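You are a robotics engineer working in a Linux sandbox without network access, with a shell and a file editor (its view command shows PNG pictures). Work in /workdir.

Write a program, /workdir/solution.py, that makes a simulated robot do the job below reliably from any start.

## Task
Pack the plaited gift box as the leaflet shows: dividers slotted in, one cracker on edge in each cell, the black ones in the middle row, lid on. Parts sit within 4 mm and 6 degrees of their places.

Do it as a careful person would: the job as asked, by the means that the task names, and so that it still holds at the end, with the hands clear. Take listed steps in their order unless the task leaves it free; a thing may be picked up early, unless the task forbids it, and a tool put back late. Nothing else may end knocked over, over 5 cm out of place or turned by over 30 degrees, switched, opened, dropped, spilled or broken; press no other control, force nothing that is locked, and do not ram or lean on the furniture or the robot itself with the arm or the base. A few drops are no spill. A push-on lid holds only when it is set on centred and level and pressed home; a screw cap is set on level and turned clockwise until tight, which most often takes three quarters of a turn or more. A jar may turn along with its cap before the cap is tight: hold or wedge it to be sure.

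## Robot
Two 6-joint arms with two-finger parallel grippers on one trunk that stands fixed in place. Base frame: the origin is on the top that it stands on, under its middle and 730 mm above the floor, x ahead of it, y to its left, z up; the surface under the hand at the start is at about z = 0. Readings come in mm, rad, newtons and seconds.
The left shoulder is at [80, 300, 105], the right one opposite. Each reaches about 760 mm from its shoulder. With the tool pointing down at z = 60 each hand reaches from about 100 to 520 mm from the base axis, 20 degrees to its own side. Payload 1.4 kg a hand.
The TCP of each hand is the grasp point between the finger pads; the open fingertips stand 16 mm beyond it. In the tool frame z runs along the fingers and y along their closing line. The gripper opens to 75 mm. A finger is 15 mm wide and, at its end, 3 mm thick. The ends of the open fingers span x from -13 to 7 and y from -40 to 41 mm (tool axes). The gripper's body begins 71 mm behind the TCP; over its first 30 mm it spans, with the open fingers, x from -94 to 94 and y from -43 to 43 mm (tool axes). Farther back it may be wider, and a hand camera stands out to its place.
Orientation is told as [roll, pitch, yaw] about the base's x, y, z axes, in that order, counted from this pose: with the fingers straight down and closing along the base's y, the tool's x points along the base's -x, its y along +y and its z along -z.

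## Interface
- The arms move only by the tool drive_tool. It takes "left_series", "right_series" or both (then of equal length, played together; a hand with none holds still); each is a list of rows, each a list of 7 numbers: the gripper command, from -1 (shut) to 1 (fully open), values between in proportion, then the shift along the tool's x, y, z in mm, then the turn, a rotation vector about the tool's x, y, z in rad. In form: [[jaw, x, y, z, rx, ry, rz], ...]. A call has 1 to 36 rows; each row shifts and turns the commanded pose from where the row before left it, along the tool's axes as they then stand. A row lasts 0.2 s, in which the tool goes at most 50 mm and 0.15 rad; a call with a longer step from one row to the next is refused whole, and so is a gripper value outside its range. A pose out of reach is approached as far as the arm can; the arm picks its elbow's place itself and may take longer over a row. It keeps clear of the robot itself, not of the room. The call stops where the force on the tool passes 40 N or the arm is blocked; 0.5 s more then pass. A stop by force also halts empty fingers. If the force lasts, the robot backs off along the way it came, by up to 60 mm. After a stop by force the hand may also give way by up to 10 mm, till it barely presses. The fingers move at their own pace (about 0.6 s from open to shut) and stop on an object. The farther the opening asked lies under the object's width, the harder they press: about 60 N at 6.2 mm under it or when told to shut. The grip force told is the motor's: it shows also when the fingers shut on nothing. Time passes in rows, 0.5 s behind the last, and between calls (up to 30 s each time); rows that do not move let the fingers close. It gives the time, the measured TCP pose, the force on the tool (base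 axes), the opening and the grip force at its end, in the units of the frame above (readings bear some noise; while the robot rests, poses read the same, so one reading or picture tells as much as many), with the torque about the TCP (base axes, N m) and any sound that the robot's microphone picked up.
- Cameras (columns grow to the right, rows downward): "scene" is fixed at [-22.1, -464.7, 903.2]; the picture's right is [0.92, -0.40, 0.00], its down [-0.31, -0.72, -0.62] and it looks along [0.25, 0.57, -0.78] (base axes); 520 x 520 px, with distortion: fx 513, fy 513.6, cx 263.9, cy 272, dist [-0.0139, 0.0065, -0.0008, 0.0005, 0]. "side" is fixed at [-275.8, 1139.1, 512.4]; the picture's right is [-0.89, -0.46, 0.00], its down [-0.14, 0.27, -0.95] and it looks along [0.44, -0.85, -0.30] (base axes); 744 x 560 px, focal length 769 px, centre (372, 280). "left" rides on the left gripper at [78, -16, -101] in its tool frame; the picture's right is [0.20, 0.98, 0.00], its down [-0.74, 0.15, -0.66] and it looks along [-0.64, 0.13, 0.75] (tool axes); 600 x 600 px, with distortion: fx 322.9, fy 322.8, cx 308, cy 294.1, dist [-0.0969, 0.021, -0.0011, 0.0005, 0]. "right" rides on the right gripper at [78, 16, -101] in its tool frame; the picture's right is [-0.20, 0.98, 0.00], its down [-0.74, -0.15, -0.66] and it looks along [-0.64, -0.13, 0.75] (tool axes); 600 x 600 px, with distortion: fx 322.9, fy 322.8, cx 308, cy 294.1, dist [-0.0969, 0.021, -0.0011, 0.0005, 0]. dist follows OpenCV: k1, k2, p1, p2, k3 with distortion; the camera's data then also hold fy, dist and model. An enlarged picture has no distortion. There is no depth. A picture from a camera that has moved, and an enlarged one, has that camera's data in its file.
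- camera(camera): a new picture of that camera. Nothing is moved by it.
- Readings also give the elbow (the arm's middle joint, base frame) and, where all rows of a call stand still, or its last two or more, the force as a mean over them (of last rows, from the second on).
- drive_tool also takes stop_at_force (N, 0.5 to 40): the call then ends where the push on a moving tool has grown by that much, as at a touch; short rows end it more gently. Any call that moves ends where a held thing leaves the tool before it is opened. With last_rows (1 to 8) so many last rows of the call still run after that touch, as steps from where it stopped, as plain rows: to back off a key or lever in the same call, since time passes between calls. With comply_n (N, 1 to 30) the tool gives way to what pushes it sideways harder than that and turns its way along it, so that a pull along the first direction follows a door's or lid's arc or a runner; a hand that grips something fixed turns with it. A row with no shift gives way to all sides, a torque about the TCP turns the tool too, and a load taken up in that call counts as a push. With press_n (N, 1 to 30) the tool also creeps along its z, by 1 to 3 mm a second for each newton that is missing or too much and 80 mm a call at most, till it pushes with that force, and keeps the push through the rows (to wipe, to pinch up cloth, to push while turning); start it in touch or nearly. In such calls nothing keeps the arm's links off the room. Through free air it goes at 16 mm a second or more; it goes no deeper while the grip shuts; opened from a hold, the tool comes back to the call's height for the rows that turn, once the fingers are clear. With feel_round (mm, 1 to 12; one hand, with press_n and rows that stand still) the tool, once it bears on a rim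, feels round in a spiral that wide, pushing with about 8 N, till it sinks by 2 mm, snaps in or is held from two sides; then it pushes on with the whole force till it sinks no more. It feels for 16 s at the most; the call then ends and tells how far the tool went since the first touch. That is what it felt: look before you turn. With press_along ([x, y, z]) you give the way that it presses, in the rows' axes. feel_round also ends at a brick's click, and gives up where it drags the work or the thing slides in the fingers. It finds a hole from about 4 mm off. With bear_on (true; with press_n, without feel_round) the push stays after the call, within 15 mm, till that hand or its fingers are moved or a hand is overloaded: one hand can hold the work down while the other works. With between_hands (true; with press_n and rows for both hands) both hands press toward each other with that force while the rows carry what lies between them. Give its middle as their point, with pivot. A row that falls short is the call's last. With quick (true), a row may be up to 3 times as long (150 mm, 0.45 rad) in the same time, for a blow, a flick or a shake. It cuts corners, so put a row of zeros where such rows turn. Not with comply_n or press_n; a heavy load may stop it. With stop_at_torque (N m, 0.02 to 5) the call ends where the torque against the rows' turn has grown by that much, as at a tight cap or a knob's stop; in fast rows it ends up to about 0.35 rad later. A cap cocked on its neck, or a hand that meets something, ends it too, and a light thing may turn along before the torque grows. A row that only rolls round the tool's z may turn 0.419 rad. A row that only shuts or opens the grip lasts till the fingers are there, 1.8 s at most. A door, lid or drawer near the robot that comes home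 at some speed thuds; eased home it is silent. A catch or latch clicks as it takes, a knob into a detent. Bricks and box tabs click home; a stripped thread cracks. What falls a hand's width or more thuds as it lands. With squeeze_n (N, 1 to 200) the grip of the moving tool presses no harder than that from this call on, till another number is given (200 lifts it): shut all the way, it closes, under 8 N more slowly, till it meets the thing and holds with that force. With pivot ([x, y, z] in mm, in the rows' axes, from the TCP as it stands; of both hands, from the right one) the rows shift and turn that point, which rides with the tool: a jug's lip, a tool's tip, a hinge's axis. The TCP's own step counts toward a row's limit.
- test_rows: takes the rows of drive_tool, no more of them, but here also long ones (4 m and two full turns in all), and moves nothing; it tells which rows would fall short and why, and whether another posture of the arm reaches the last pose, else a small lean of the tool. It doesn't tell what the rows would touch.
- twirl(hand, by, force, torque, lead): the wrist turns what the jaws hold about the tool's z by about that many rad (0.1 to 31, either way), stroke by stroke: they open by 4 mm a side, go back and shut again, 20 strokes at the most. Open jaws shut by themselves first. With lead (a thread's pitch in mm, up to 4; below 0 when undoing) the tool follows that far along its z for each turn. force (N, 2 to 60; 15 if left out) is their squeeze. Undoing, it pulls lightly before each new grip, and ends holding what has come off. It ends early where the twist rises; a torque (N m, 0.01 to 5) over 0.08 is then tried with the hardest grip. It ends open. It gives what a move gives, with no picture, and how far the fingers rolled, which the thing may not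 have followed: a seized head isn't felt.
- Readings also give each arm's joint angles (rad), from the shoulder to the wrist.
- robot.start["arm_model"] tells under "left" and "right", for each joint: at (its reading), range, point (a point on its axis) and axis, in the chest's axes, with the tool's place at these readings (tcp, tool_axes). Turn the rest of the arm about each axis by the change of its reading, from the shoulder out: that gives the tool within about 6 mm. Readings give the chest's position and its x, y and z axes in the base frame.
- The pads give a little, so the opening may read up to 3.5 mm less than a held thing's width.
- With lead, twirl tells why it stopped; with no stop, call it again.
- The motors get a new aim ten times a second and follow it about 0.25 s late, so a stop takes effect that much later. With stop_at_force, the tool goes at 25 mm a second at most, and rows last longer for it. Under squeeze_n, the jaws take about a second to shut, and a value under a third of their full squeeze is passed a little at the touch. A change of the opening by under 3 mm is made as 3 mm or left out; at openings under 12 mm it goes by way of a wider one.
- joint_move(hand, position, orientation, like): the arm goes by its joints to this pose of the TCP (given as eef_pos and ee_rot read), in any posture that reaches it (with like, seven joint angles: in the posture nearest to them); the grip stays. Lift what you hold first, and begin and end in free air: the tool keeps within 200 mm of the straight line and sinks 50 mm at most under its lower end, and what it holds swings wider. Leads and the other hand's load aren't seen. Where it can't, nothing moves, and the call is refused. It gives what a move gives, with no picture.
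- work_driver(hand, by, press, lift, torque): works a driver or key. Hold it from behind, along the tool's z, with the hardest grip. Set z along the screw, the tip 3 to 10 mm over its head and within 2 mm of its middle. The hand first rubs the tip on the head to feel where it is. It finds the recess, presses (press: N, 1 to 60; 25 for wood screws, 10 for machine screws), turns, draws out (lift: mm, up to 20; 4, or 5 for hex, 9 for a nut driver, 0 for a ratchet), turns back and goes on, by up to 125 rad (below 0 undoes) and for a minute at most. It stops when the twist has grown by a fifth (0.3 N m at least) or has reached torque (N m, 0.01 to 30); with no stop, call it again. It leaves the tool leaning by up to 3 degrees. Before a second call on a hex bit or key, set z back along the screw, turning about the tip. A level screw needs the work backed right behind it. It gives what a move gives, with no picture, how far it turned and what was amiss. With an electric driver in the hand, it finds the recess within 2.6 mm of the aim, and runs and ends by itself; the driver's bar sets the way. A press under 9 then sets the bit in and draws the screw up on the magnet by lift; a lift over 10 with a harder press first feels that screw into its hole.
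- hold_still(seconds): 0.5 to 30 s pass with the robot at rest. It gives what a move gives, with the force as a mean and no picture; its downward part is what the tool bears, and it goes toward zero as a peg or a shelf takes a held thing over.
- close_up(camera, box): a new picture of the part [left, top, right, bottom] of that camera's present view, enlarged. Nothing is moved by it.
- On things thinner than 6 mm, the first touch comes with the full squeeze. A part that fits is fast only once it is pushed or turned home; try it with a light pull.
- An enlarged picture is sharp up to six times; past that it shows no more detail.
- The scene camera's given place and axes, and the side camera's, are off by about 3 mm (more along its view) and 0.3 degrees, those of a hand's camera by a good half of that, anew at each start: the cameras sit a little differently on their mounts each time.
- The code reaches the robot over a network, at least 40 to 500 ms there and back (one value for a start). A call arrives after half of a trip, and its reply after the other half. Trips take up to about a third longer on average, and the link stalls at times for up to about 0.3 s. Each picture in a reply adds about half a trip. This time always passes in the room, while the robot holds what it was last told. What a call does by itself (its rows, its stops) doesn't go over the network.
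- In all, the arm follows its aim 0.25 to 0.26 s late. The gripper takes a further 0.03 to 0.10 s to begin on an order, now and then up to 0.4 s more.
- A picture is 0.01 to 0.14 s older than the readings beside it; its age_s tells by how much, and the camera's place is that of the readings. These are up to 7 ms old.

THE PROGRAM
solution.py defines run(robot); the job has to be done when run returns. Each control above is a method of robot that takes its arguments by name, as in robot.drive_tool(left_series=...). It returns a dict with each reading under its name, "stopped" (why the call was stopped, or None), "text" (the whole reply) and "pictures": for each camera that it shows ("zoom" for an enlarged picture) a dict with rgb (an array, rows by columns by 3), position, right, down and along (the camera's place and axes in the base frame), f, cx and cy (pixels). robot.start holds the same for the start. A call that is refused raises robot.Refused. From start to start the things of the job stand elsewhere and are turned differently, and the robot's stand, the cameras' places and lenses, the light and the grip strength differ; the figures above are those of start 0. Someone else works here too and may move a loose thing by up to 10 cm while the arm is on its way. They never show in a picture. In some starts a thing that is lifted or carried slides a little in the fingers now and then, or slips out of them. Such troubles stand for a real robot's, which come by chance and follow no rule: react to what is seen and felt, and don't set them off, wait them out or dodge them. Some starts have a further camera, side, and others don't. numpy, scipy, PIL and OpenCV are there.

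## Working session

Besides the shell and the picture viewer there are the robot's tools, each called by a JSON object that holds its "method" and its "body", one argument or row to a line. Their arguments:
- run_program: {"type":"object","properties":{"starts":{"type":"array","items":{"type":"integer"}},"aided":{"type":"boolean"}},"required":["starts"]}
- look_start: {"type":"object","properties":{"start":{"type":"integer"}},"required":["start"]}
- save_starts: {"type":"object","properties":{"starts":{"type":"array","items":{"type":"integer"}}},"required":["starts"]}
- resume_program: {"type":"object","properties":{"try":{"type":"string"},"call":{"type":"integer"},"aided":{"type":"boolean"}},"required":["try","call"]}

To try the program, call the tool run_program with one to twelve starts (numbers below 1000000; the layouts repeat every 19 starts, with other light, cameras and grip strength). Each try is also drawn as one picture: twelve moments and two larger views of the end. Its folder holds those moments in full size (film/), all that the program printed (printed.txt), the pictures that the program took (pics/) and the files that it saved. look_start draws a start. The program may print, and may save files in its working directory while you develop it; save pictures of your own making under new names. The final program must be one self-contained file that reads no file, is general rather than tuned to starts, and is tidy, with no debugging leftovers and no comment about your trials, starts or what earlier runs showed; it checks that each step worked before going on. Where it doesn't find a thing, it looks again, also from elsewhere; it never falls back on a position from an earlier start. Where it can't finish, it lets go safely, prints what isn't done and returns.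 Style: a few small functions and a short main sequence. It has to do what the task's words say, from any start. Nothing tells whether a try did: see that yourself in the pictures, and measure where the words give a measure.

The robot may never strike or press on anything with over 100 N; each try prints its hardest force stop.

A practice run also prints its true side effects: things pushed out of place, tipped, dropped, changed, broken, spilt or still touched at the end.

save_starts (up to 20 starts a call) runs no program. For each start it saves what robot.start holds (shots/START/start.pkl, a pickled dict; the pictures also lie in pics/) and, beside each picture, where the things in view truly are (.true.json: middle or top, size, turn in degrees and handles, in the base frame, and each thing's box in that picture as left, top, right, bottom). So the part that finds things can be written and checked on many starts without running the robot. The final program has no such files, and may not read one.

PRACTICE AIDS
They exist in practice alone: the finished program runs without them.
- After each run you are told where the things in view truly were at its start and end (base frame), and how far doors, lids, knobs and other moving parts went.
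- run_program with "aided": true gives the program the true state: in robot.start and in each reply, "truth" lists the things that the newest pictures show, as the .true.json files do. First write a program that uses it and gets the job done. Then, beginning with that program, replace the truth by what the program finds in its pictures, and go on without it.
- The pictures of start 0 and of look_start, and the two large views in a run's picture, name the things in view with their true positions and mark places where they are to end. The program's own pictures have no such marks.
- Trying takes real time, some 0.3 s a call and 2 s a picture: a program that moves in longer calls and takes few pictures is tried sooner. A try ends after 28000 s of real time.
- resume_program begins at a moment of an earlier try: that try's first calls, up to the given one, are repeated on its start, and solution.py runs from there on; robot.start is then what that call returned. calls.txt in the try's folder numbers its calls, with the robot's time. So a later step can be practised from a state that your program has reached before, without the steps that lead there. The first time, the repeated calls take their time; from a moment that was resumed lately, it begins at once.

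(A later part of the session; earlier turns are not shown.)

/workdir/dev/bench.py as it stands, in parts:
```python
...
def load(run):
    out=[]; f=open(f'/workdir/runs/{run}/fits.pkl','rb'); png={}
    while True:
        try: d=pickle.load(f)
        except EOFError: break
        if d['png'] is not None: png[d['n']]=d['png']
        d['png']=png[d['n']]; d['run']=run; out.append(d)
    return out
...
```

{"method": "run_program", "body": {
  "starts": [440,441,442,443,444,445,446,447,448,449,450,451]
}}

```text
start 440: the program ran to its end; ended at 1415 s after 843 calls; force stops 0; side effects: none; picture: runs/075_start440/film.png
truly, at the start (base frame, mm): plaited lid middle [450.0, -299.0, 36.0], turned 100.0 degrees; long cream divider middle [464.0, 75.0, 27.0], turned -98.0 degrees; long cream divider middle [501.0, 70.0, 27.0], turned -98.0 degrees; short brown divider middle [426.0, 80.0, 27.0], turned -98.0 degrees; black fried cracker middle [134.0, 79.0, 38.0], turned -60.0 degrees; yellow fried cracker middle [183.0, 106.0, 38.0], turned -60.0 degrees; pink fried cracker middle [231.0, 134.0, 38.0], turned -60.0 degrees; pink fried cracker middle [198.0, -308.0, 38.0], turned -110.0 degrees; black fried cracker middle [251.0, -327.0, 38.0], turned -110.0 degrees; yellow fried cracker middle [304.0, -346.0, 38.0], turned -110.0 degrees; clear lid middle [445.0, 340.0, 13.0], turned -90.0 degrees; orange crank wheel middle [308.0, 295.0, 23.0], turned -90.0 degrees; white gear middle [320.0, 390.0, 6.0], turned -90.0 degrees; cooling stand middle [251.0, -327.0, 17.0], turned -110.0 degrees; brass bush middle [235.0, 320.0, 5.0], turned -90.0 degrees; red rubber pad middle [245.0, 395.0, 5.0], turned -90.0 degrees
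truly, at the end (base frame, mm): plaited lid middle [292.0, -81.0, 78.0], turned -90.0 degrees; long cream divider middle [309.0, -82.0, 32.0], turned -90.0 degrees; long cream divider middle [274.0, -82.0, 32.0], turned -90.0 degrees; short brown divider middle [292.0, -82.0, 32.0], turned 0.0 degrees; black fried cracker middle [291.0, -40.0, 44.0], turned -90.0 degrees; yellow fried cracker middle [326.0, -40.0, 44.0], turned -90.0 degrees; pink fried cracker middle [257.0, -42.0, 44.0], turned -90.0 degrees; pink fried cracker middle [254.0, -122.0, 44.0], turned -89.0 degrees; black fried cracker middle [292.0, -121.0, 44.0], turned -90.0 degrees; yellow fried cracker middle [326.0, -120.0, 44.0], turned 90.0 degrees

start 441: the program ran to its end; ended at 1341 s after 860 calls; force stops 0; side effects: none; picture: runs/075_start441/film.png
truly, at the start (base frame, mm): plaited lid middle [468.0, -190.0, 36.0], turned -91.0 degrees; long cream divider middle [449.0, 171.0, 27.0], turned -76.0 degrees; long cream divider middle [486.0, 180.0, 27.0], turned -76.0 degrees; short brown divider middle [412.0, 162.0, 27.0], turned -76.0 degrees; black fried cracker middle [146.0, 217.0, 38.0], turned -103.0 degrees; yellow fried cracker middle [201.0, 205.0, 38.0], turned -103.0 degrees; pink fried cracker middle [256.0, 192.0, 38.0], turned -103.0 degrees; pink fried cracker middle [249.0, -229.0, 38.0], turned -71.0 degrees; black fried cracker middle [302.0, -211.0, 38.0], turned -71.0 degrees; yellow fried cracker middle [355.0, -193.0, 38.0], turned -71.0 degrees; orange crank wheel middle [308.0, 395.0, 23.0], turned -90.0 degrees; cooling stand middle [302.0, -211.0, 17.0], turned -71.0 degrees; slotted block middle [449.0, 171.0, 9.0],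 turned -76.0 degrees; clear lid middle [445.0, 440.0, 13.0], turned -90.0 degrees; brass bush middle [235.0, 420.0, 5.0], turned -90.0 degrees; white gear middle [320.0, 490.0, 6.0], turned -90.0 degrees
truly, at the end (base frame, mm): plaited lid middle [291.0, 18.0, 78.0], turned -90.0 degrees; long cream divider middle [307.0, 18.0, 32.0], turned -90.0 degrees; long cream divider middle [272.0, 18.0, 32.0], turned -90.0 degrees; short brown divider middle [289.0, 19.0, 32.0], turned 0.0 degrees; black fried cracker middle [289.0, 58.0, 44.0], turned -90.0 degrees; yellow fried cracker middle [325.0, 59.0, 44.0], turned -90.0 degrees; pink fried cracker middle [256.0, 59.0, 44.0], turned -90.0 degrees; pink fried cracker middle [256.0, -21.0, 43.0], turned -90.0 degrees; black fried cracker middle [290.0, -21.0, 44.0], turned 90.0 degrees; yellow fried cracker middle [324.0, -22.0, 43.0], turned 90.0 degrees

start 442: the program ran to its end; ended at 1008 s after 813 calls; force stops 0; side effects: none; picture: runs/075_start442/film.png
truly, at the start (base frame, mm): plaited lid middle [436.0, -359.0, 36.0], turned -91.0 degrees; long cream divider middle [463.0, 155.0, 27.0], turned -96.0 degrees; long cream divider middle [501.0, 151.0, 27.0], turned -96.0 degrees; short brown divider middle [425.0, 159.0, 27.0], turned -96.0 degrees; black fried cracker middle [162.0, 143.0, 38.0], turned -115.0 degrees; yellow fried cracker middle [212.0, 119.0, 38.0], turned -115.0 degrees; pink fried cracker middle [263.0, 95.0, 38.0], turned -115.0 degrees; pink fried cracker middle [199.0, -292.0, 38.0], turned -95.0 degrees; black fried cracker middle [255.0, -297.0, 38.0], turned -95.0 degrees; yellow fried cracker middle [311.0, -302.0, 38.0], turned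 -95.0 degrees; clear lid middle [445.0, 340.0, 13.0], turned -90.0 degrees; orange crank wheel middle [308.0, 295.0, 23.0], turned -90.0 degrees; white gear middle [320.0, 390.0, 6.0], turned -90.0 degrees; cooling stand middle [255.0, -297.0, 17.0], turned -95.0 degrees; slotted block middle [463.0, 155.0, 9.0], turned -96.0 degrees; brass bush middle [235.0, 320.0, 5.0], turned -90.0 degrees
truly, at the end (base frame, mm): plaited lid middle [291.0, -82.0, 78.0], turned 90.0 degrees; long cream divider middle [308.0, -81.0, 32.0], turned -90.0 degrees; long cream divider middle [273.0, -81.0, 32.0], turned -90.0 degrees; short brown divider middle [290.0, -82.0, 32.0], turned 0.0 degrees; black fried cracker middle [289.0, -41.0, 44.0], turned -91.0 degrees; yellow fried cracker middle [327.0, -41.0, 44.0], turned -90.0 degrees; pink fried cracker middle [257.0, -41.0, 44.0], turned -91.0 degrees; pink fried cracker middle [256.0, -120.0, 44.0], turned -90.0 degrees; black fried cracker middle [290.0, -121.0, 44.0], turned -91.0 degrees; yellow fried cracker middle [325.0, -121.0, 44.0], turned -90.0 degrees

start 443: the program ran to its end; ended at 1121 s after 845 calls; force stops 0; side effects: none; picture: runs/075_start443/film.png
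truly, at the start (base frame, mm): plaited lid middle [431.0, -603.0, 36.0], turned -64.0 degrees; long cream divider middle [453.0, -160.0, 27.0], turned -121.0 degrees; long cream divider middle [486.0, -179.0, 27.0], turned -121.0 degrees; short brown divider middle [421.0, -140.0, 27.0], turned -121.0 degrees; black fried cracker middle [166.0, -141.0, 38.0], turned -97.0 degrees; yellow fried cracker middle [222.0, -148.0, 38.0], turned -97.0 degrees; pink fried cracker middle [277.0, -155.0, 38.0], turned -97.0 degrees; pink fried cracker middle [165.0, -576.0, 38.0], turned -121.0 degrees; black fried cracker middle [213.0, -605.0, 38.0], turned -121.0 degrees; yellow fried cracker middle [261.0, -633.0, 38.0], turned -121.0 degrees; blue gear bridge middle [405.0, 311.0, 19.0], turned -90.0 degrees; spinner base middle [295.0, 311.0, 77.0], turned -90.0 degrees; green axle cap middle [480.0, 240.0, 9.0], turned -90.0 degrees; plaited gift box middle [290.0, -380.0, 32.0], turned -90.0 degrees; small yellow gear middle [485.0, 170.0, 12.0], turned -90.0 degrees; slotted block middle [453.0, -160.0, 9.0], turned -121.0 degrees
truly, at the end (base frame, mm): plaited lid middle [292.0, -382.0, 78.0], turned -90.0 degrees; long cream divider middle [309.0, -381.0, 32.0], turned 90.0 degrees; long cream divider middle [274.0, -382.0, 32.0], turned 90.0 degrees; short brown divider middle [292.0, -382.0, 32.0], turned 180.0 degrees; black fried cracker middle [291.0, -340.0, 44.0], turned 90.0 degrees; yellow fried cracker middle [326.0, -341.0, 44.0], turned 90.0 degrees; pink fried cracker middle [256.0, -342.0, 44.0], turned 90.0 degrees; pink fried cracker middle [255.0, -424.0, 44.0], turned -90.0 degrees; black fried cracker middle [290.0, -421.0, 44.0], turned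 -90.0 degrees; yellow fried cracker middle [327.0, -421.0, 44.0], turned -90.0 degrees

start 444: the program ran to its end; ended at 1083 s after 825 calls; force stops 0; side effects: none; picture: runs/075_start444/film.png
truly, at the start (base frame, mm): plaited lid middle [461.0, -299.0, 36.0], turned -87.0 degrees; long cream divider middle [441.0, 134.0, 27.0], turned -79.0 degrees; long cream divider middle [478.0, 141.0, 27.0], turned -79.0 degrees; short brown divider middle [404.0, 127.0, 27.0], turned -79.0 degrees; black fried cracker middle [182.0, 162.0, 38.0], turned -96.0 degrees; yellow fried cracker middle [237.0, 156.0, 38.0], turned -96.0 degrees; pink fried cracker middle [293.0, 150.0, 38.0], turned -96.0 degrees; pink fried cracker middle [233.0, -325.0, 38.0], turned -57.0 degrees; black fried cracker middle [280.0, -294.0, 38.0], turned -57.0 degrees; yellow fried cracker middle [327.0, -263.0, 38.0], turned -57.0 degrees; clear lid middle [445.0, 340.0, 13.0], turned -90.0 degrees; orange crank wheel middle [308.0, 295.0, 23.0], turned -90.0 degrees; cooling stand middle [280.0, -294.0, 17.0], turned -57.0 degrees; white gear middle [320.0, 390.0, 6.0], turned -90.0 degrees; brass bush middle [235.0, 320.0, 5.0], turned -90.0 degrees; slotted block middle [441.0, 134.0, 9.0], turned -79.0 degrees
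truly, at the end (base frame, mm): plaited lid middle [291.0, -81.0, 78.0], turned 90.0 degrees; long cream divider middle [307.0, -80.0, 32.0], turned -90.0 degrees; long cream divider middle [272.0, -80.0, 32.0], turned -90.0 degrees; short brown divider middle [290.0, -80.0, 32.0], turned 0.0 degrees; black fried cracker middle [290.0, -40.0, 44.0], turned -90.0 degrees; yellow fried cracker middle [324.0, -40.0, 44.0], turned -89.0 degrees; pink fried cracker middle [253.0, -42.0, 43.0], turned -89.0 degrees; pink fried cracker middle [255.0, -121.0, 44.0], turned 90.0 degrees; black fried cracker middle [290.0, -120.0, 44.0], turned 90.0 degrees; yellow fried cracker middle [326.0, -121.0, 44.0], turned 90.0 degrees

start 445: the program ran to its end; ended at 1359 s after 915 calls; force stops 0; side effects: none; picture: runs/075_start445/film.png
truly, at the start (base frame, mm): plaited lid middle [446.0, -130.0, 36.0], turned -93.0 degrees; long cream divider middle [449.0, 124.0, 27.0], turned -101.0 degrees; long cream divider middle [486.0, 116.0, 27.0], turned -101.0 degrees; short brown divider middle [411.0, 131.0, 27.0], turned -101.0 degrees; black fried cracker middle [232.0, 200.0, 38.0], turned -122.0 degrees; yellow fried cracker middle [280.0, 170.0, 38.0], turned -122.0 degrees; pink fried cracker middle [327.0, 140.0, 38.0], turned -122.0 degrees; pink fried cracker middle [204.0, -206.0, 38.0], turned -106.0 degrees; black fried cracker middle [258.0, -221.0, 38.0], turned -106.0 degrees; yellow fried cracker middle [312.0, -237.0, 38.0], turned -106.0 degrees; orange crank wheel middle [308.0, 345.0, 23.0], turned -90.0 degrees; clear lid middle [445.0, 390.0, 13.0], turned -90.0 degrees; cooling stand middle [258.0, -221.0, 17.0],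 turned -106.0 degrees; white gear middle [320.0, 440.0, 6.0], turned -90.0 degrees; cooling stand middle [280.0, 170.0, 17.0], turned -122.0 degrees; slotted block middle [449.0, 124.0, 9.0], turned -101.0 degrees
truly, at the end (base frame, mm): plaited lid middle [291.0, -31.0, 78.0], turned -90.0 degrees; long cream divider middle [308.0, -30.0, 32.0], turned -90.0 degrees; long cream divider middle [273.0, -30.0, 32.0], turned -90.0 degrees; short brown divider middle [290.0, -30.0, 32.0], turned 0.0 degrees; black fried cracker middle [291.0, 9.0, 44.0], turned 90.0 degrees; yellow fried cracker middle [326.0, 8.0, 44.0], turned -90.0 degrees; pink fried cracker middle [255.0, 9.0, 44.0], turned 90.0 degrees; pink fried cracker middle [254.0, -70.0, 44.0], turned -90.0 degrees; black fried cracker middle [290.0, -70.0, 44.0], turned -90.0 degrees; yellow fried cracker middle [325.0, -72.0, 44.0], turned -90.0 degrees

start 446: the program ran to its end; ended at 1170 s after 876 calls; force stops 0; side effects: none; picture: runs/075_start446/film.png
truly, at the start (base frame, mm): plaited lid middle [442.0, -306.0, 36.0], turned -97.0 degrees; long cream divider middle [453.0, 121.0, 27.0], turned -88.0 degrees; long cream divider middle [491.0, 122.0, 27.0], turned -88.0 degrees; short brown divider middle [415.0, 119.0, 27.0], turned -88.0 degrees; black fried cracker middle [134.0, 72.0, 38.0], turned -81.0 degrees; yellow fried cracker middle [190.0, 80.0, 38.0], turned -81.0 degrees; pink fried cracker middle [245.0, 89.0, 38.0], turned -81.0 degrees; pink fried cracker middle [220.0, -317.0, 38.0], turned -66.0 degrees; black fried cracker middle [271.0, -294.0, 38.0], turned -66.0 degrees; yellow fried cracker middle [322.0, -271.0, 38.0],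 turned -66.0 degrees; clear lid middle [445.0, 340.0, 13.0], turned -90.0 degrees; orange crank wheel middle [308.0, 295.0, 23.0], turned -90.0 degrees; white gear middle [320.0, 390.0, 6.0], turned -90.0 degrees; cooling stand middle [271.0, -294.0, 17.0], turned -66.0 degrees; brass bush middle [235.0, 320.0, 5.0], turned -90.0 degrees; slotted block middle [453.0, 121.0, 9.0], turned -88.0 degrees
truly, at the end (base frame, mm): plaited lid middle [291.0, -81.0, 78.0], turned -90.0 degrees; long cream divider middle [308.0, -81.0, 32.0], turned -90.0 degrees; long cream divider middle [273.0, -81.0, 32.0], turned -90.0 degrees; short brown divider middle [290.0, -82.0, 32.0], turned 0.0 degrees; black fried cracker middle [289.0, -41.0, 44.0], turned -90.0 degrees; yellow fried cracker middle [325.0, -40.0, 44.0], turned -90.0 degrees; pink fried cracker middle [256.0, -41.0, 44.0], turned -90.0 degrees; pink fried cracker middle [255.0, -121.0, 44.0], turned 90.0 degrees; black fried cracker middle [289.0, -122.0, 44.0], turned 90.0 degrees; yellow fried cracker middle [326.0, -121.0, 44.0], turned 90.0 degrees

start 447: the program ran to its end; ended at 1555 s after 882 calls; force stops 0; side effects: none; picture: runs/075_start447/film.png
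truly, at the start (base frame, mm): plaited lid middle [446.0, -217.0, 36.0], turned -96.0 degrees; long cream divider middle [459.0, 114.0, 27.0], turned -80.0 degrees; long cream divider middle [496.0, 121.0, 27.0], turned -80.0 degrees; short brown divider middle [421.0, 108.0, 27.0], turned -80.0 degrees; black fried cracker middle [139.0, 152.0, 38.0], turned -58.0 degrees; yellow fried cracker middle [186.0, 182.0, 38.0], turned -58.0 degrees; pink fried cracker middle [234.0, 212.0, 38.0], turned -58.0 degrees; pink fried cracker middle [180.0, -187.0, 38.0], turned -120.0 degrees; black fried cracker middle [229.0, -215.0, 38.0], turned -120.0 degrees; yellow fried cracker middle [277.0, -243.0, 38.0], turned -120.0 degrees; orange crank wheel middle [308.0, 345.0, 23.0], turned -90.0 degrees; clear lid middle [445.0, 390.0, 13.0], turned -90.0 degrees; white gear middle [320.0, 440.0, 6.0], turned -90.0 degrees; brass bush middle [235.0, 370.0, 5.0], turned -90.0 degrees; cooling stand middle [229.0, -215.0, 17.0], turned -120.0 degrees; slotted block middle [459.0, 114.0, 9.0], turned -80.0 degrees
truly, at the end (base frame, mm): plaited lid middle [291.0, -32.0, 78.0], turned -90.0 degrees; long cream divider middle [308.0, -31.0, 32.0], turned -90.0 degrees; long cream divider middle [273.0, -31.0, 32.0], turned -90.0 degrees; short brown divider middle [291.0, -31.0, 32.0], turned 0.0 degrees; black fried cracker middle [292.0, 10.0, 44.0], turned -90.0 degrees; yellow fried cracker middle [325.0, 10.0, 44.0], turned -90.0 degrees; pink fried cracker middle [257.0, -72.0, 44.0], turned -90.0 degrees; black fried cracker middle [292.0, -70.0, 44.0], turned -90.0 degrees; yellow fried cracker middle [326.0, -70.0, 44.0], turned -90.0 degrees

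start 448: the program ran to its end; ended at 1213 s after 864 calls; force stops 0; side effects: none; picture: runs/075_start448/film.png
truly, at the start (base frame, mm): plaited lid middle [472.0, -98.0, 36.0], turned -91.0 degrees; long cream divider middle [451.0, 209.0, 27.0], turned -100.0 degrees; long cream divider middle [489.0, 203.0, 27.0], turned -100.0 degrees; short brown divider middle [414.0, 216.0, 27.0], turned -100.0 degrees; black fried cracker middle [127.0, 131.0, 38.0], turned -68.0 degrees; yellow fried cracker middle [179.0, 152.0, 38.0], turned -68.0 degrees; pink fried cracker middle [231.0, 173.0, 38.0], turned -68.0 degrees; pink fried cracker middle [246.0, -217.0, 38.0], turned -97.0 degrees; black fried cracker middle [302.0, -224.0, 38.0], turned -97.0 degrees; yellow fried cracker middle [358.0, -230.0, 38.0], turned -97.0 degrees; orange crank wheel middle [308.0, 345.0, 23.0], turned -90.0 degrees; slotted block middle [451.0, 209.0, 9.0], turned -100.0 degrees; clear lid middle [445.0, 390.0, 13.0], turned -90.0 degrees; cooling stand middle [302.0, -224.0, 17.0], turned -97.0 degrees; white gear middle [320.0, 440.0, 6.0], turned -90.0 degrees; brass bush middle [235.0, 370.0, 5.0], turned -90.0 degrees
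truly, at the end (base frame, mm): plaited lid middle [292.0, -32.0, 78.0], turned -90.0 degrees; long cream divider middle [309.0, -31.0, 32.0], turned -90.0 degrees; long cream divider middle [274.0, -31.0, 32.0], turned -90.0 degrees; short brown divider middle [292.0, -32.0, 32.0], turned 0.0 degrees; black fried cracker middle [292.0, 9.0, 44.0], turned -90.0 degrees; yellow fried cracker middle [327.0, 9.0, 44.0], turned -90.0 degrees; pink fried cracker middle [257.0, -70.0, 44.0], turned -90.0 degrees; black fried cracker middle [292.0, -70.0, 44.0], turned -90.0 degrees; yellow fried cracker middle [325.0, -71.0, 44.0], turned -90.0 degrees

start 449: the program ran to its end; ended at 1809 s after 1155 calls; force stops 0; side effects: none; picture: runs/075_start449/film.png
truly, at the start (base frame, mm): plaited lid middle [446.0, -273.0, 36.0], turned -101.0 degrees; long cream divider middle [463.0, 43.0, 27.0], turned -80.0 degrees; long cream divider middle [500.0, 50.0, 27.0], turned -80.0 degrees; short brown divider middle [425.0, 36.0, 27.0], turned -80.0 degrees; black fried cracker middle [228.0, 155.0, 38.0], turned -76.0 degrees; yellow fried cracker middle [282.0, 168.0, 38.0], turned -76.0 degrees; pink fried cracker middle [336.0, 182.0, 38.0], turned -76.0 degrees; pink fried cracker middle [181.0, -328.0, 38.0], turned -72.0 degrees; black fried cracker middle [235.0, -311.0, 38.0], turned -72.0 degrees; yellow fried cracker middle [288.0, -294.0, 38.0], turned -72.0 degrees; clear lid middle [445.0, 340.0, 13.0], turned -90.0 degrees; orange crank wheel middle [308.0, 295.0, 23.0], turned -90.0 degrees; white gear middle [320.0, 390.0, 6.0], turned -90.0 degrees; brass bush middle [235.0, 320.0, 5.0], turned -90.0 degrees; cooling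 stand middle [282.0, 168.0, 17.0], turned -76.0 degrees; cooling stand middle [235.0, -311.0, 17.0], turned -72.0 degrees
truly, at the end (base frame, mm): plaited lid middle [292.0, -81.0, 78.0], turned -90.0 degrees; long cream divider middle [309.0, -82.0, 32.0], turned -90.0 degrees; long cream divider middle [273.0, -82.0, 32.0], turned -90.0 degrees; short brown divider middle [292.0, -82.0, 32.0], turned 0.0 degrees; yellow fried cracker middle [325.0, -41.0, 44.0], turned -90.0 degrees; pink fried cracker middle [255.0, -41.0, 44.0], turned -90.0 degrees; pink fried cracker middle [258.0, -119.0, 44.0], turned -90.0 degrees; black fried cracker middle [290.0, -121.0, 44.0], turned 90.0 degrees; yellow fried cracker middle [326.0, -120.0, 44.0], turned 90.0 degrees
Trouble with the pink part: the hand is held up.

start 450: the program ran to its end; ended at 1209 s after 948 calls; force stops 0; side effects: none; picture: runs/075_start450/film.png
truly, at the start (base frame, mm): plaited lid middle [453.0, -162.0, 36.0], turned -99.0 degrees; long cream divider middle [444.0, 61.0, 27.0], turned -94.0 degrees; long cream divider middle [482.0, 58.0, 27.0], turned -94.0 degrees; short brown divider middle [406.0, 64.0, 27.0], turned -94.0 degrees; black fried cracker middle [225.0, 144.0, 38.0], turned -95.0 degrees; yellow fried cracker middle [281.0, 139.0, 38.0], turned -95.0 degrees; pink fried cracker middle [337.0, 135.0, 38.0], turned -95.0 degrees; pink fried cracker middle [202.0, -291.0, 38.0], turned -121.0 degrees; black fried cracker middle [250.0, -320.0, 38.0], turned -121.0 degrees; yellow fried cracker middle [298.0, -349.0, 38.0], turned -121.0 degrees; clear lid middle [445.0, 340.0, 13.0], turned -90.0 degrees; orange crank wheel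 middle [308.0, 295.0, 23.0], turned -90.0 degrees; white gear middle [320.0, 390.0, 6.0], turned -90.0 degrees; cooling stand middle [250.0, -320.0, 17.0], turned -121.0 degrees; brass bush middle [235.0, 320.0, 5.0], turned -90.0 degrees; red rubber pad middle [245.0, 395.0, 5.0], turned -90.0 degrees
truly, at the end (base frame, mm): plaited lid middle [291.0, -81.0, 78.0], turned -90.0 degrees; long cream divider middle [307.0, -80.0, 32.0], turned -90.0 degrees; long cream divider middle [273.0, -80.0, 32.0], turned -90.0 degrees; short brown divider middle [290.0, -79.0, 32.0], turned -1.0 degrees; black fried cracker middle [291.0, -41.0, 44.0], turned -91.0 degrees; yellow fried cracker middle [327.0, -38.0, 44.0], turned -90.0 degrees; pink fried cracker middle [255.0, -40.0, 44.0], turned -90.0 degrees; pink fried cracker middle [254.0, -121.0, 44.0], turned -90.0 degrees; black fried cracker middle [290.0, -121.0, 44.0], turned -91.0 degrees; yellow fried cracker middle [325.0, -121.0, 44.0], turned -91.0 degrees

start 451: the program ran to its end; ended at 1230 s after 911 calls; force stops 0; side effects: none; picture: runs/075_start451/film.png
truly, at the start (base frame, mm): plaited lid middle [437.0, -190.0, 36.0], turned -75.0 degrees; long cream divider middle [463.0, 172.0, 27.0], turned -78.0 degrees; long cream divider middle [500.0, 180.0, 27.0], turned -78.0 degrees; short brown divider middle [426.0, 164.0, 27.0], turned -78.0 degrees; black fried cracker middle [161.0, 236.0, 38.0], turned -89.0 degrees; yellow fried cracker middle [217.0, 238.0, 38.0], turned -89.0 degrees; pink fried cracker middle [273.0, 239.0, 38.0], turned -89.0 degrees; pink fried cracker middle [193.0, -200.0, 38.0], turned -66.0 degrees; black fried cracker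 middle [244.0, -178.0, 38.0], turned -66.0 degrees; yellow fried cracker middle [295.0, -155.0, 38.0], turned -66.0 degrees; orange crank wheel middle [308.0, 395.0, 23.0], turned -90.0 degrees; slotted block middle [463.0, 172.0, 9.0], turned -78.0 degrees; clear lid middle [445.0, 440.0, 13.0], turned -90.0 degrees; cooling stand middle [217.0, 238.0, 17.0], turned -89.0 degrees; cooling stand middle [244.0, -178.0, 17.0], turned -66.0 degrees; brass bush middle [235.0, 420.0, 5.0], turned -90.0 degrees
truly, at the end (base frame, mm): plaited lid middle [290.0, 18.0, 78.0], turned 90.0 degrees; long cream divider middle [307.0, 18.0, 32.0], turned -90.0 degrees; long cream divider middle [272.0, 18.0, 32.0], turned -90.0 degrees; short brown divider middle [290.0, 18.0, 32.0], turned 0.0 degrees; black fried cracker middle [290.0, 59.0, 44.0], turned -90.0 degrees; yellow fried cracker middle [328.0, 59.0, 44.0], turned -90.0 degrees; pink fried cracker middle [254.0, 59.0, 44.0], turned -90.0 degrees; pink fried cracker middle [256.0, -21.0, 44.0], turned -90.0 degrees; black fried cracker middle [289.0, -20.0, 44.0], turned -90.0 degrees; yellow fried cracker middle [324.0, -21.0, 44.0], turned 90.0 degrees
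```

```bash
cd /workdir; ls runs/075_start449 runs/075_start449/film; cat dev/final_err.py; python3 dev/final_err.py 075; ls runs/075_start449/pics | tail -5; cat runs/075_start449/printed.txt
```

```text
runs/075_start449:
calls.txt
film
film.png
pics
printed.txt
solution.py

runs/075_start449/film:
00_0s.png
01_87s.png
02_123s.png
03_194s.png
04_301s.png
05_420s.png
06_657s.png
07_858s.png
08_1070s.png
09_1319s.png
10_1541s.png
11_1809s.png
import re,sys,glob,numpy as np
for run in sorted(glob.glob('/workdir/runs/%s_start*'%sys.argv[1])):
    S={}
    for l in open(run+'/log.txt'):
        if l.startswith('      T '):
            for n,x,y,z,a,t in re.findall(r'(\w+)\((-?\d+),(-?\d+),(-?\d+)\)y(-?\d+) t(\d+)',l):
                x,y,z=int(x),int(y),int(z)
                if abs(x)<55 and abs(y)<70: S[(n,int(np.sign(y)) if n in('black','yellow','pink') else int(np.sign(x)) if n=='long' else 0)]=(x,y,z,int(a),int(t))
    c=np.mean([S[k][:2] for k in S if k[0] in('long','short','box')],0); out=[]
    for (n,s),v in S.items():
        if n in('black','yellow','pink'): out.append((round(float(np.hypot(v[0]-c[0]-dict(black=0,yellow=35,pink=-35)[n],v[1]-c[1]-40.25*s)),1),n[0]))
    print(run[-3:],c.round(1),len(out),sorted(out,reverse=True)[:3])
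994_zoom.png
996_zoom.json
996_zoom.png
998_zoom.json
998_zoom.png
Trouble with the pink part: the hand is held up.Traceback (most recent call last):
  File "/workdir/dev/final_err.py", line 4, in <module>
    for l in open(run+'/log.txt'):
             ~~~~^^^^^^^^^^^^^^^^
FileNotFoundError: [Errno 2] No such file or directory: '/workdir/runs/075_start440/log.txt'
```

View /workdir/runs/075_start449/film.png

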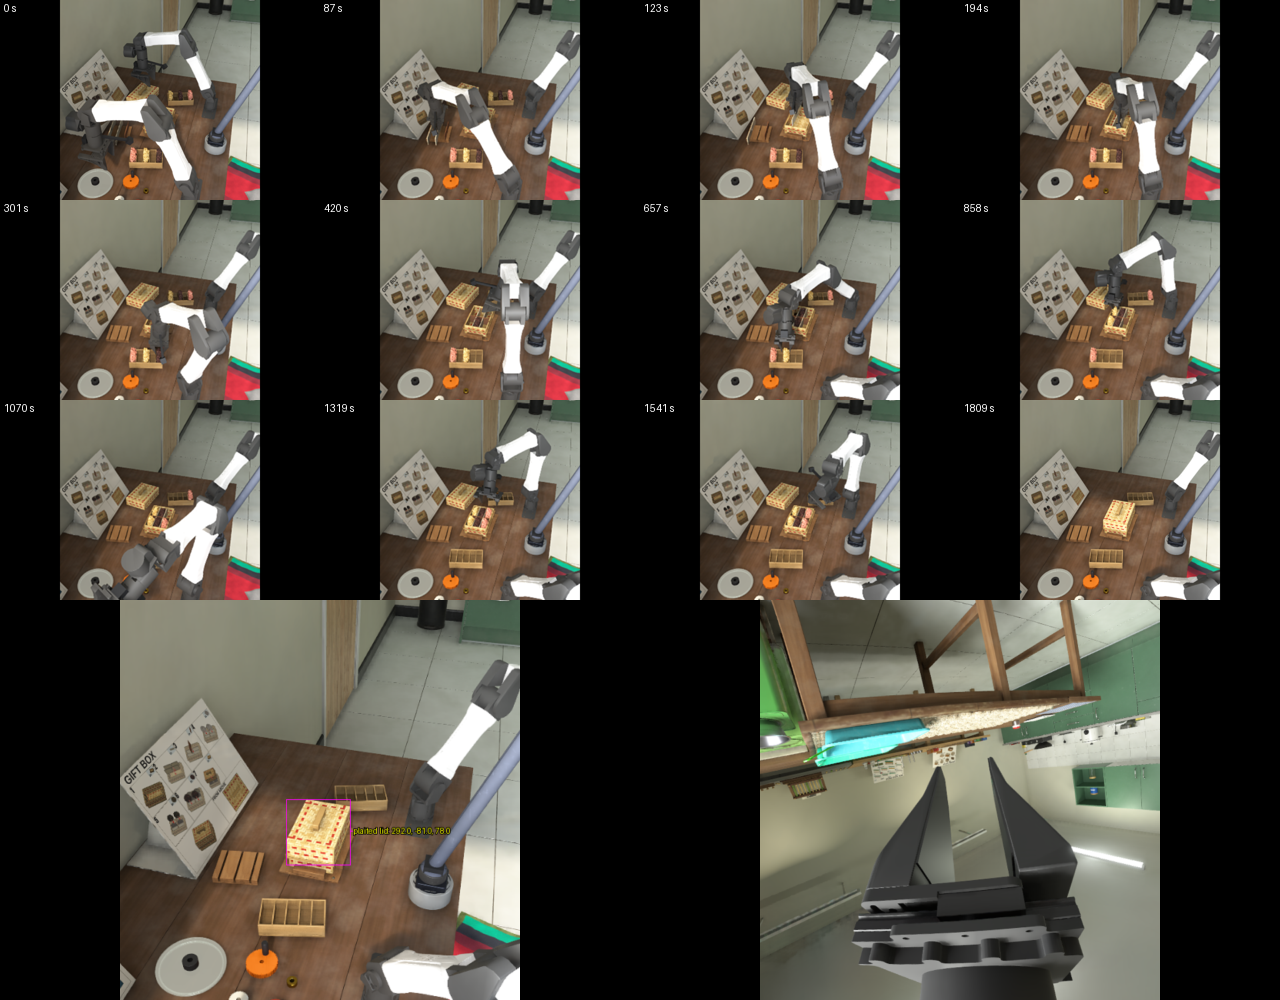

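```bash
cd /workdir; cat > /tmp/err075.py <<'E'
import numpy as np
R={440:[(292,-81),(309,-82),(274,-82),(292,-82),dict(b=[(291,-40),(292,-121)],y=[(326,-40),(326,-120)],p=[(257,-42),(254,-122)])],
441:[(291,18),(307,18),(272,18),(289,19),dict(b=[(289,58),(290,-21)],y=[(325,59),(324,-22)],p=[(256,59),(256,-21)])],
442:[(291,-82),(308,-81),(273,-81),(290,-82),dict(b=[(289,-41),(290,-121)],y=[(327,-41),(325,-121)],p=[(257,-41),(256,-120)])],
443:[(292,-382),(309,-381),(274,-382),(292,-382),dict(b=[(291,-340),(290,-421)],y=[(326,-341),(327,-421)],p=[(256,-342),(255,-424)])],
444:[(291,-81),(307,-80),(272,-80),(290,-80),dict(b=[(290,-40),(290,-120)],y=[(324,-40),(326,-121)],p=[(253,-42),(255,-121)])],
445:[(291,-31),(308,-30),(273,-30),(290,-30),dict(b=[(291,9),(290,-70)],y=[(326,8),(325,-72)],p=[(255,9),(254,-70)])],
446:[(291,-81),(308,-81),(273,-81),(290,-82),dict(b=[(289,-41),(289,-122)],y=[(325,-40),(326,-121)],p=[(256,-41),(255,-121)])],
447:[(291,-32),(308,-31),(273,-31),(291,-31),dict(b=[(292,10),(292,-70)],y=[(325,10),(326,-70)],p=[(257,-72)])],
448:[(292,-32),(309,-31),(274,-31),(292,-32),dict(b=[(292,9),(292,-70)],y=[(327,9),(325,-71)],p=[(257,-70)])],
449:[(292,-81),(309,-82),(273,-82),(292,-82),dict(b=[(290,-121)],y=[(325,-41),(326,-120)],p=[(255,-41),(258,-119)])],
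450:[(291,-81),(307,-80),(273,-80),(290,-79),dict(b=[(291,-41),(290,-121)],y=[(327,-38),(325,-121)],p=[(255,-40),(254,-121)])],
451:[(290,18),(307,18),(272,18),(290,18),dict(b=[(290,59),(289,-20)],y=[(328,59),(324,-21)],p=[(254,59),(256,-21)])]}
for s,(lid,a,b,sh,cr) in R.items():
    for label,c in (('div',np.mean([a,b,sh],0)),('all',np.mean([a,b,sh,lid],0))):
        e=sorted([(round(float(np.hypot(x-c[0]-dict(b=0,y=35,p=-35)[k],abs(y-c[1])-40.25)),1),k) for k in cr for x,y in cr[k]],reverse=True)
        print(s,label,c.round(1),e[:3],end=' | ')
    print()
E
python3 /tmp/err075.py; for s in 447 448 449; do echo $s; grep -n "joint\|close_up" runs/075_start$s/calls.txt | tail -3; tail -3 runs/075_start$s/calls.txt; done; cat dev/mont.py
```

```text
440 div [291.7 -82. ] [(2.7, 'p'), (2.3, 'y'), (1.9, 'y')] | 440 all [291.8 -81.8] [(2.8, 'p'), (2.1, 'y'), (1.7, 'y')] | 
441 div [289.3  18.3] [(1.9, 'p'), (1.7, 'p'), (1.1, 'b')] | 441 all [289.8  18.2] [(1.6, 'p'), (1.3, 'p'), (1.0, 'b')] | 
442 div [290.3 -81.3] [(1.7, 'y'), (1.7, 'p'), (1.7, 'p')] | 442 all [290.5 -81.5] [(1.8, 'p'), (1.5, 'y'), (1.5, 'p')] | 
443 div [ 291.7 -381.7] [(2.7, 'p'), (1.9, 'b'), (1.6, 'b')] | 443 all [ 291.8 -381.8] [(2.7, 'p'), (2.0, 'b'), (1.7, 'b')] | 
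444 div [289.7 -80. ] [(2.8, 'p'), (1.5, 'y'), (0.8, 'p')] | 444 all [290.  -80.2] [(2.8, 'p'), (1.1, 'y'), (1.0, 'y')] | 
445 div [290.3 -30. ] [(2.3, 'y'), (1.8, 'y'), (1.4, 'p')] | 445 all [290.5 -30.2] [(2.1, 'y'), (1.6, 'y'), (1.6, 'p')] | 
446 div [290.3 -81.3] [(1.4, 'b'), (1.3, 'b'), (1.1, 'y')] | 446 all [290.5 -81.2] [(1.6, 'b'), (1.5, 'b'), (1.1, 'y')] | 
447 div [290.7 -31. ] [(1.8, 'b'), (1.5, 'p'), (1.5, 'b')] | 447 all [290.8 -31.2] [(2.0, 'b'), (1.6, 'b'), (1.5, 'y')] | 
448 div [291.7 -31.3] [(1.8, 'y'), (1.6, 'p'), (1.6, 'b')] | 448 all [291.8 -31.5] [(1.9, 'y'), (1.8, 'p'), (1.8, 'b')] | 
449 div [291.3 -82. ] [(3.7, 'p'), (2.3, 'y'), (1.8, 'b')] | 449 all [291.5 -81.8] [(3.4, 'p'), (2.1, 'y'), (1.8, 'b')] | 
450 div [290.  -79.7] [(2.5, 'y'), (1.9, 'b'), (1.5, 'p')] | 450 all [290.2 -80. ] [(2.5, 'y'), (1.5, 'p'), (1.5, 'b')] | 
451 div [289.7  18. ] [(3.4, 'y'), (2.3, 'b'), (1.8, 'p')] | 451 all [289.8  18. ] [(3.3, 'y'), (2.4, 'b'), (1.8, 'p')] | 
447
873:873 1519.6 s close_up
875:875 1521.9 s close_up
878:878 1526.3 s close_up
880 1540.5 s drive_tool
881 1548.9 s drive_tool
882 1554.9 s drive_tool
448
855:855 1181.4 s close_up
857:857 1183.2 s close_up
860:860 1186.6 s close_up
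862 1199.4 s drive_tool
863 1207.3 s drive_tool
864 1213.4 s drive_tool
449
1146:1146 1776.1 s close_up
1148:1148 1778.1 s close_up
1151:1151 1782.1 s close_up
1153 1795.2 s drive_tool
1154 1803.2 s drive_tool
1155 1808.8 s drive_tool
import sys,cv2,numpy as np
d=sys.argv[1]; cols=int(sys.argv[2]); sz=int(sys.argv[3]); names=sys.argv[4:]
ims=[]
for n in names:
    im=cv2.imread(f'{d}/{n}' + ('' if n.endswith(('.png','.jpg')) else '.png'))
    if im is None: im=np.zeros((sz,sz,3),np.uint8)
    s=sz/max(im.shape[:2]); im=cv2.resize(im,None,fx=s,fy=s,interpolation=cv2.INTER_AREA); o=np.zeros((sz,sz,3),np.uint8); o[:im.shape[0],:im.shape[1]]=im[:sz,:sz]
    cv2.putText(o,n.split('/')[-1],(4,16),0,.5,(0,255,0),1); ims.append(o)
while len(ims)%cols: ims.append(np.zeros_like(ims[0]))
cv2.imwrite('/workdir/pics/a.png',np.vstack([np.hstack(ims[i:i+cols]) for i in range(0,len(ims),cols)]))
```

```bash
cd /workdir; for s in 447 448 449; do python3 - <<E
import glob,json,re,os
fs=sorted(glob.glob('runs/075_start$s/pics/*_zoom.json'),key=lambda f:int(os.path.basename(f).split('_')[0]))
out=[]
for f in fs[-50:]:
    j=json.load(open(f)); out.append((os.path.basename(f).split('_')[0],[round(v) for v in j['position']]))
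print($s,out)
E
done
```

```text
447 [('828', [233, 54, 229]), ('830', [238, 55, 222]), ('832', [238, 55, 213]), ('834', [238, 54, 205]), ('836', [239, 55, 202]), ('838', [239, 55, 197]), ('840', [238, 54, 194]), ('842', [237, 54, 189]), ('844', [235, 53, 187]), ('846', [236, 53, 181]), ('848', [237, 54, 174]), ('850', [237, 53, 171]), ('852', [237, 52, 161]), ('854', [236, 53, 156]), ('856', [237, 53, 153]), ('858', [236, 53, 146]), ('863', [279, -76, 290]), ('864', [279, -76, 290]), ('867', [158, 118, 171]), ('868', [158, 118, 171]), ('871', [65, -81, 193]), ('872', [65, -81, 193]), ('879', [427, -324, 195]), ('880', [427, -324, 195]), ('882', [425, -320, 182]), ('884', [425, -319, 177]), ('886', [424, -319, 172]), ('888', [423, -319, 164]), ('890', [423, -319, 160]), ('892', [423, -320, 152]), ('894', [424, -320, 150]), ('900', [124, 297, 188]), ('901', [124, 297, 188]), ('903', [124, 297, 188]), ('905', [124, 297, 188]), ('907', [123, 297, 188]), ('909', [123, 297, 188]), ('911', [123, 297, 188]), ('913', [123, 297, 188]), ('915', [123, 297, 188]), ('917', [123, 297, 188]), ('919', [123, 297, 188]), ('921', [123, 297, 188]), ('923', [123, 297, 188]), ('925', [123, 297, 188]), ('927', [123, 297, 188]), ('929', [123, 297, 188]), ('931', [123, 297, 188]), ('933', [123, 297, 188]), ('936', [123, 297, 188])]
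448 [('809', [244, -176, 236]), ('811', [245, -175, 224]), ('813', [243, -175, 218]), ('815', [244, -176, 215]), ('817', [244, -175, 211]), ('819', [242, -176, 207]), ('821', [242, -173, 203]), ('823', [241, -174, 198]), ('825', [241, -174, 196]), ('827', [241, -174, 187]), ('829', [241, -174, 180]), ('831', [241, -175, 174]), ('833', [242, -174, 169]), ('835', [241, -175, 162]), ('837', [242, -174, 161]), ('843', [267, -91, 288]), ('844', [267, -91, 288]), ('847', [53, -81, 172]), ('848', [53, -81, 172]), ('851', [264, -286, 164]), ('852', [264, -286, 164]), ('855', [455, -220, 173]), ('856', [455, -220, 173]), ('858', [450, -215, 164]), ('860', [449, -217, 162]), ('862', [450, -216, 158]), ('864', [450, -215, 147]), ('866', [450, -216, 141]), ('868', [449, -215, 135]), ('870', [451, -216, 136]), ('872', [451, -216, 136]), ('878', [82, 238, 193]), ('879', [82, 238, 193]), ('881', [82, 238, 193]), ('883', [82, 238, 193]), ('885', [82, 238, 193]), ('887', [82, 238, 193]), ('889', [82, 238, 193]), ('891', [82, 238, 193]), ('893', [82, 238, 193]), ('895', [82, 238, 193]), ('897', [82, 238, 193]), ('899', [82, 238, 193]), ('901', [82, 238, 193]), ('903', [82, 238, 193]), ('905', [82, 238, 193]), ('907', [82, 238, 193]), ('909', [82, 238, 193]), ('911', [82, 238, 193]), ('914', [82, 238, 193])]
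449 [('1109', [245, -227, 236]), ('1111', [243, -226, 222]), ('1113', [245, -227, 217]), ('1115', [245, -229, 211]), ('1117', [246, -228, 205]), ('1119', [247, -229, 200]), ('1121', [246, -228, 194]), ('1123', [246, -227, 193]), ('1125', [244, -226, 188]), ('1127', [245, -226, 187]), ('1129', [245, -226, 178]), ('1131', [245, -227, 170]), ('1133', [245, -228, 165]), ('1135', [245, -228, 157]), ('1137', [245, -228, 154]), ('1139', [244, -227, 150]), ('1144', [254, -131, 292]), ('1145', [254, -131, 292]), ('1148', [43, -129, 169]), ('1149', [43, -129, 169]), ('1152', [216, -317, 178]), ('1153', [217, -317, 178]), ('1156', [410, -377, 189]), ('1157', [410, -377, 189]), ('1159', [414, -369, 189]), ('1162', [415, -369, 183]), ('1164', [414, -369, 176]), ('1166', [413, -368, 168]), ('1168', [413, -368, 160]), ('1170', [414, -369, 158]), ('1172', [414, -368, 157]), ('1177', [87, 214, 188]), ('1178', [87, 214, 188]), ('1180', [87, 214, 187]), ('1182', [87, 214, 187]), ('1184', [87, 214, 187]), ('1186', [87, 214, 187]), ('1188', [87, 214, 187]), ('1190', [87, 214, 187]), ('1192', [87, 214, 187]), ('1194', [86, 214, 187]), ('1196', [86, 214, 187]), ('1198', [86, 214, 187]), ('1200', [86, 214, 187]), ('1202', [86, 214, 187]), ('1204', [86, 214, 187]), ('1206', [86, 214, 187]), ('1208', [86, 214, 187]), ('1210', [86, 214, 187]), ('1213', [86, 214, 187])]
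```

```bash
cd /workdir; python3 dev/mont.py runs 3 480 075_start447/pics/864_zoom 075_start448/pics/844_zoom 075_start449/pics/1145_zoom 075_start447/pics/872_zoom 075_start448/pics/848_zoom 075_start449/pics/1149_zoom
```

```text
(no output)
```

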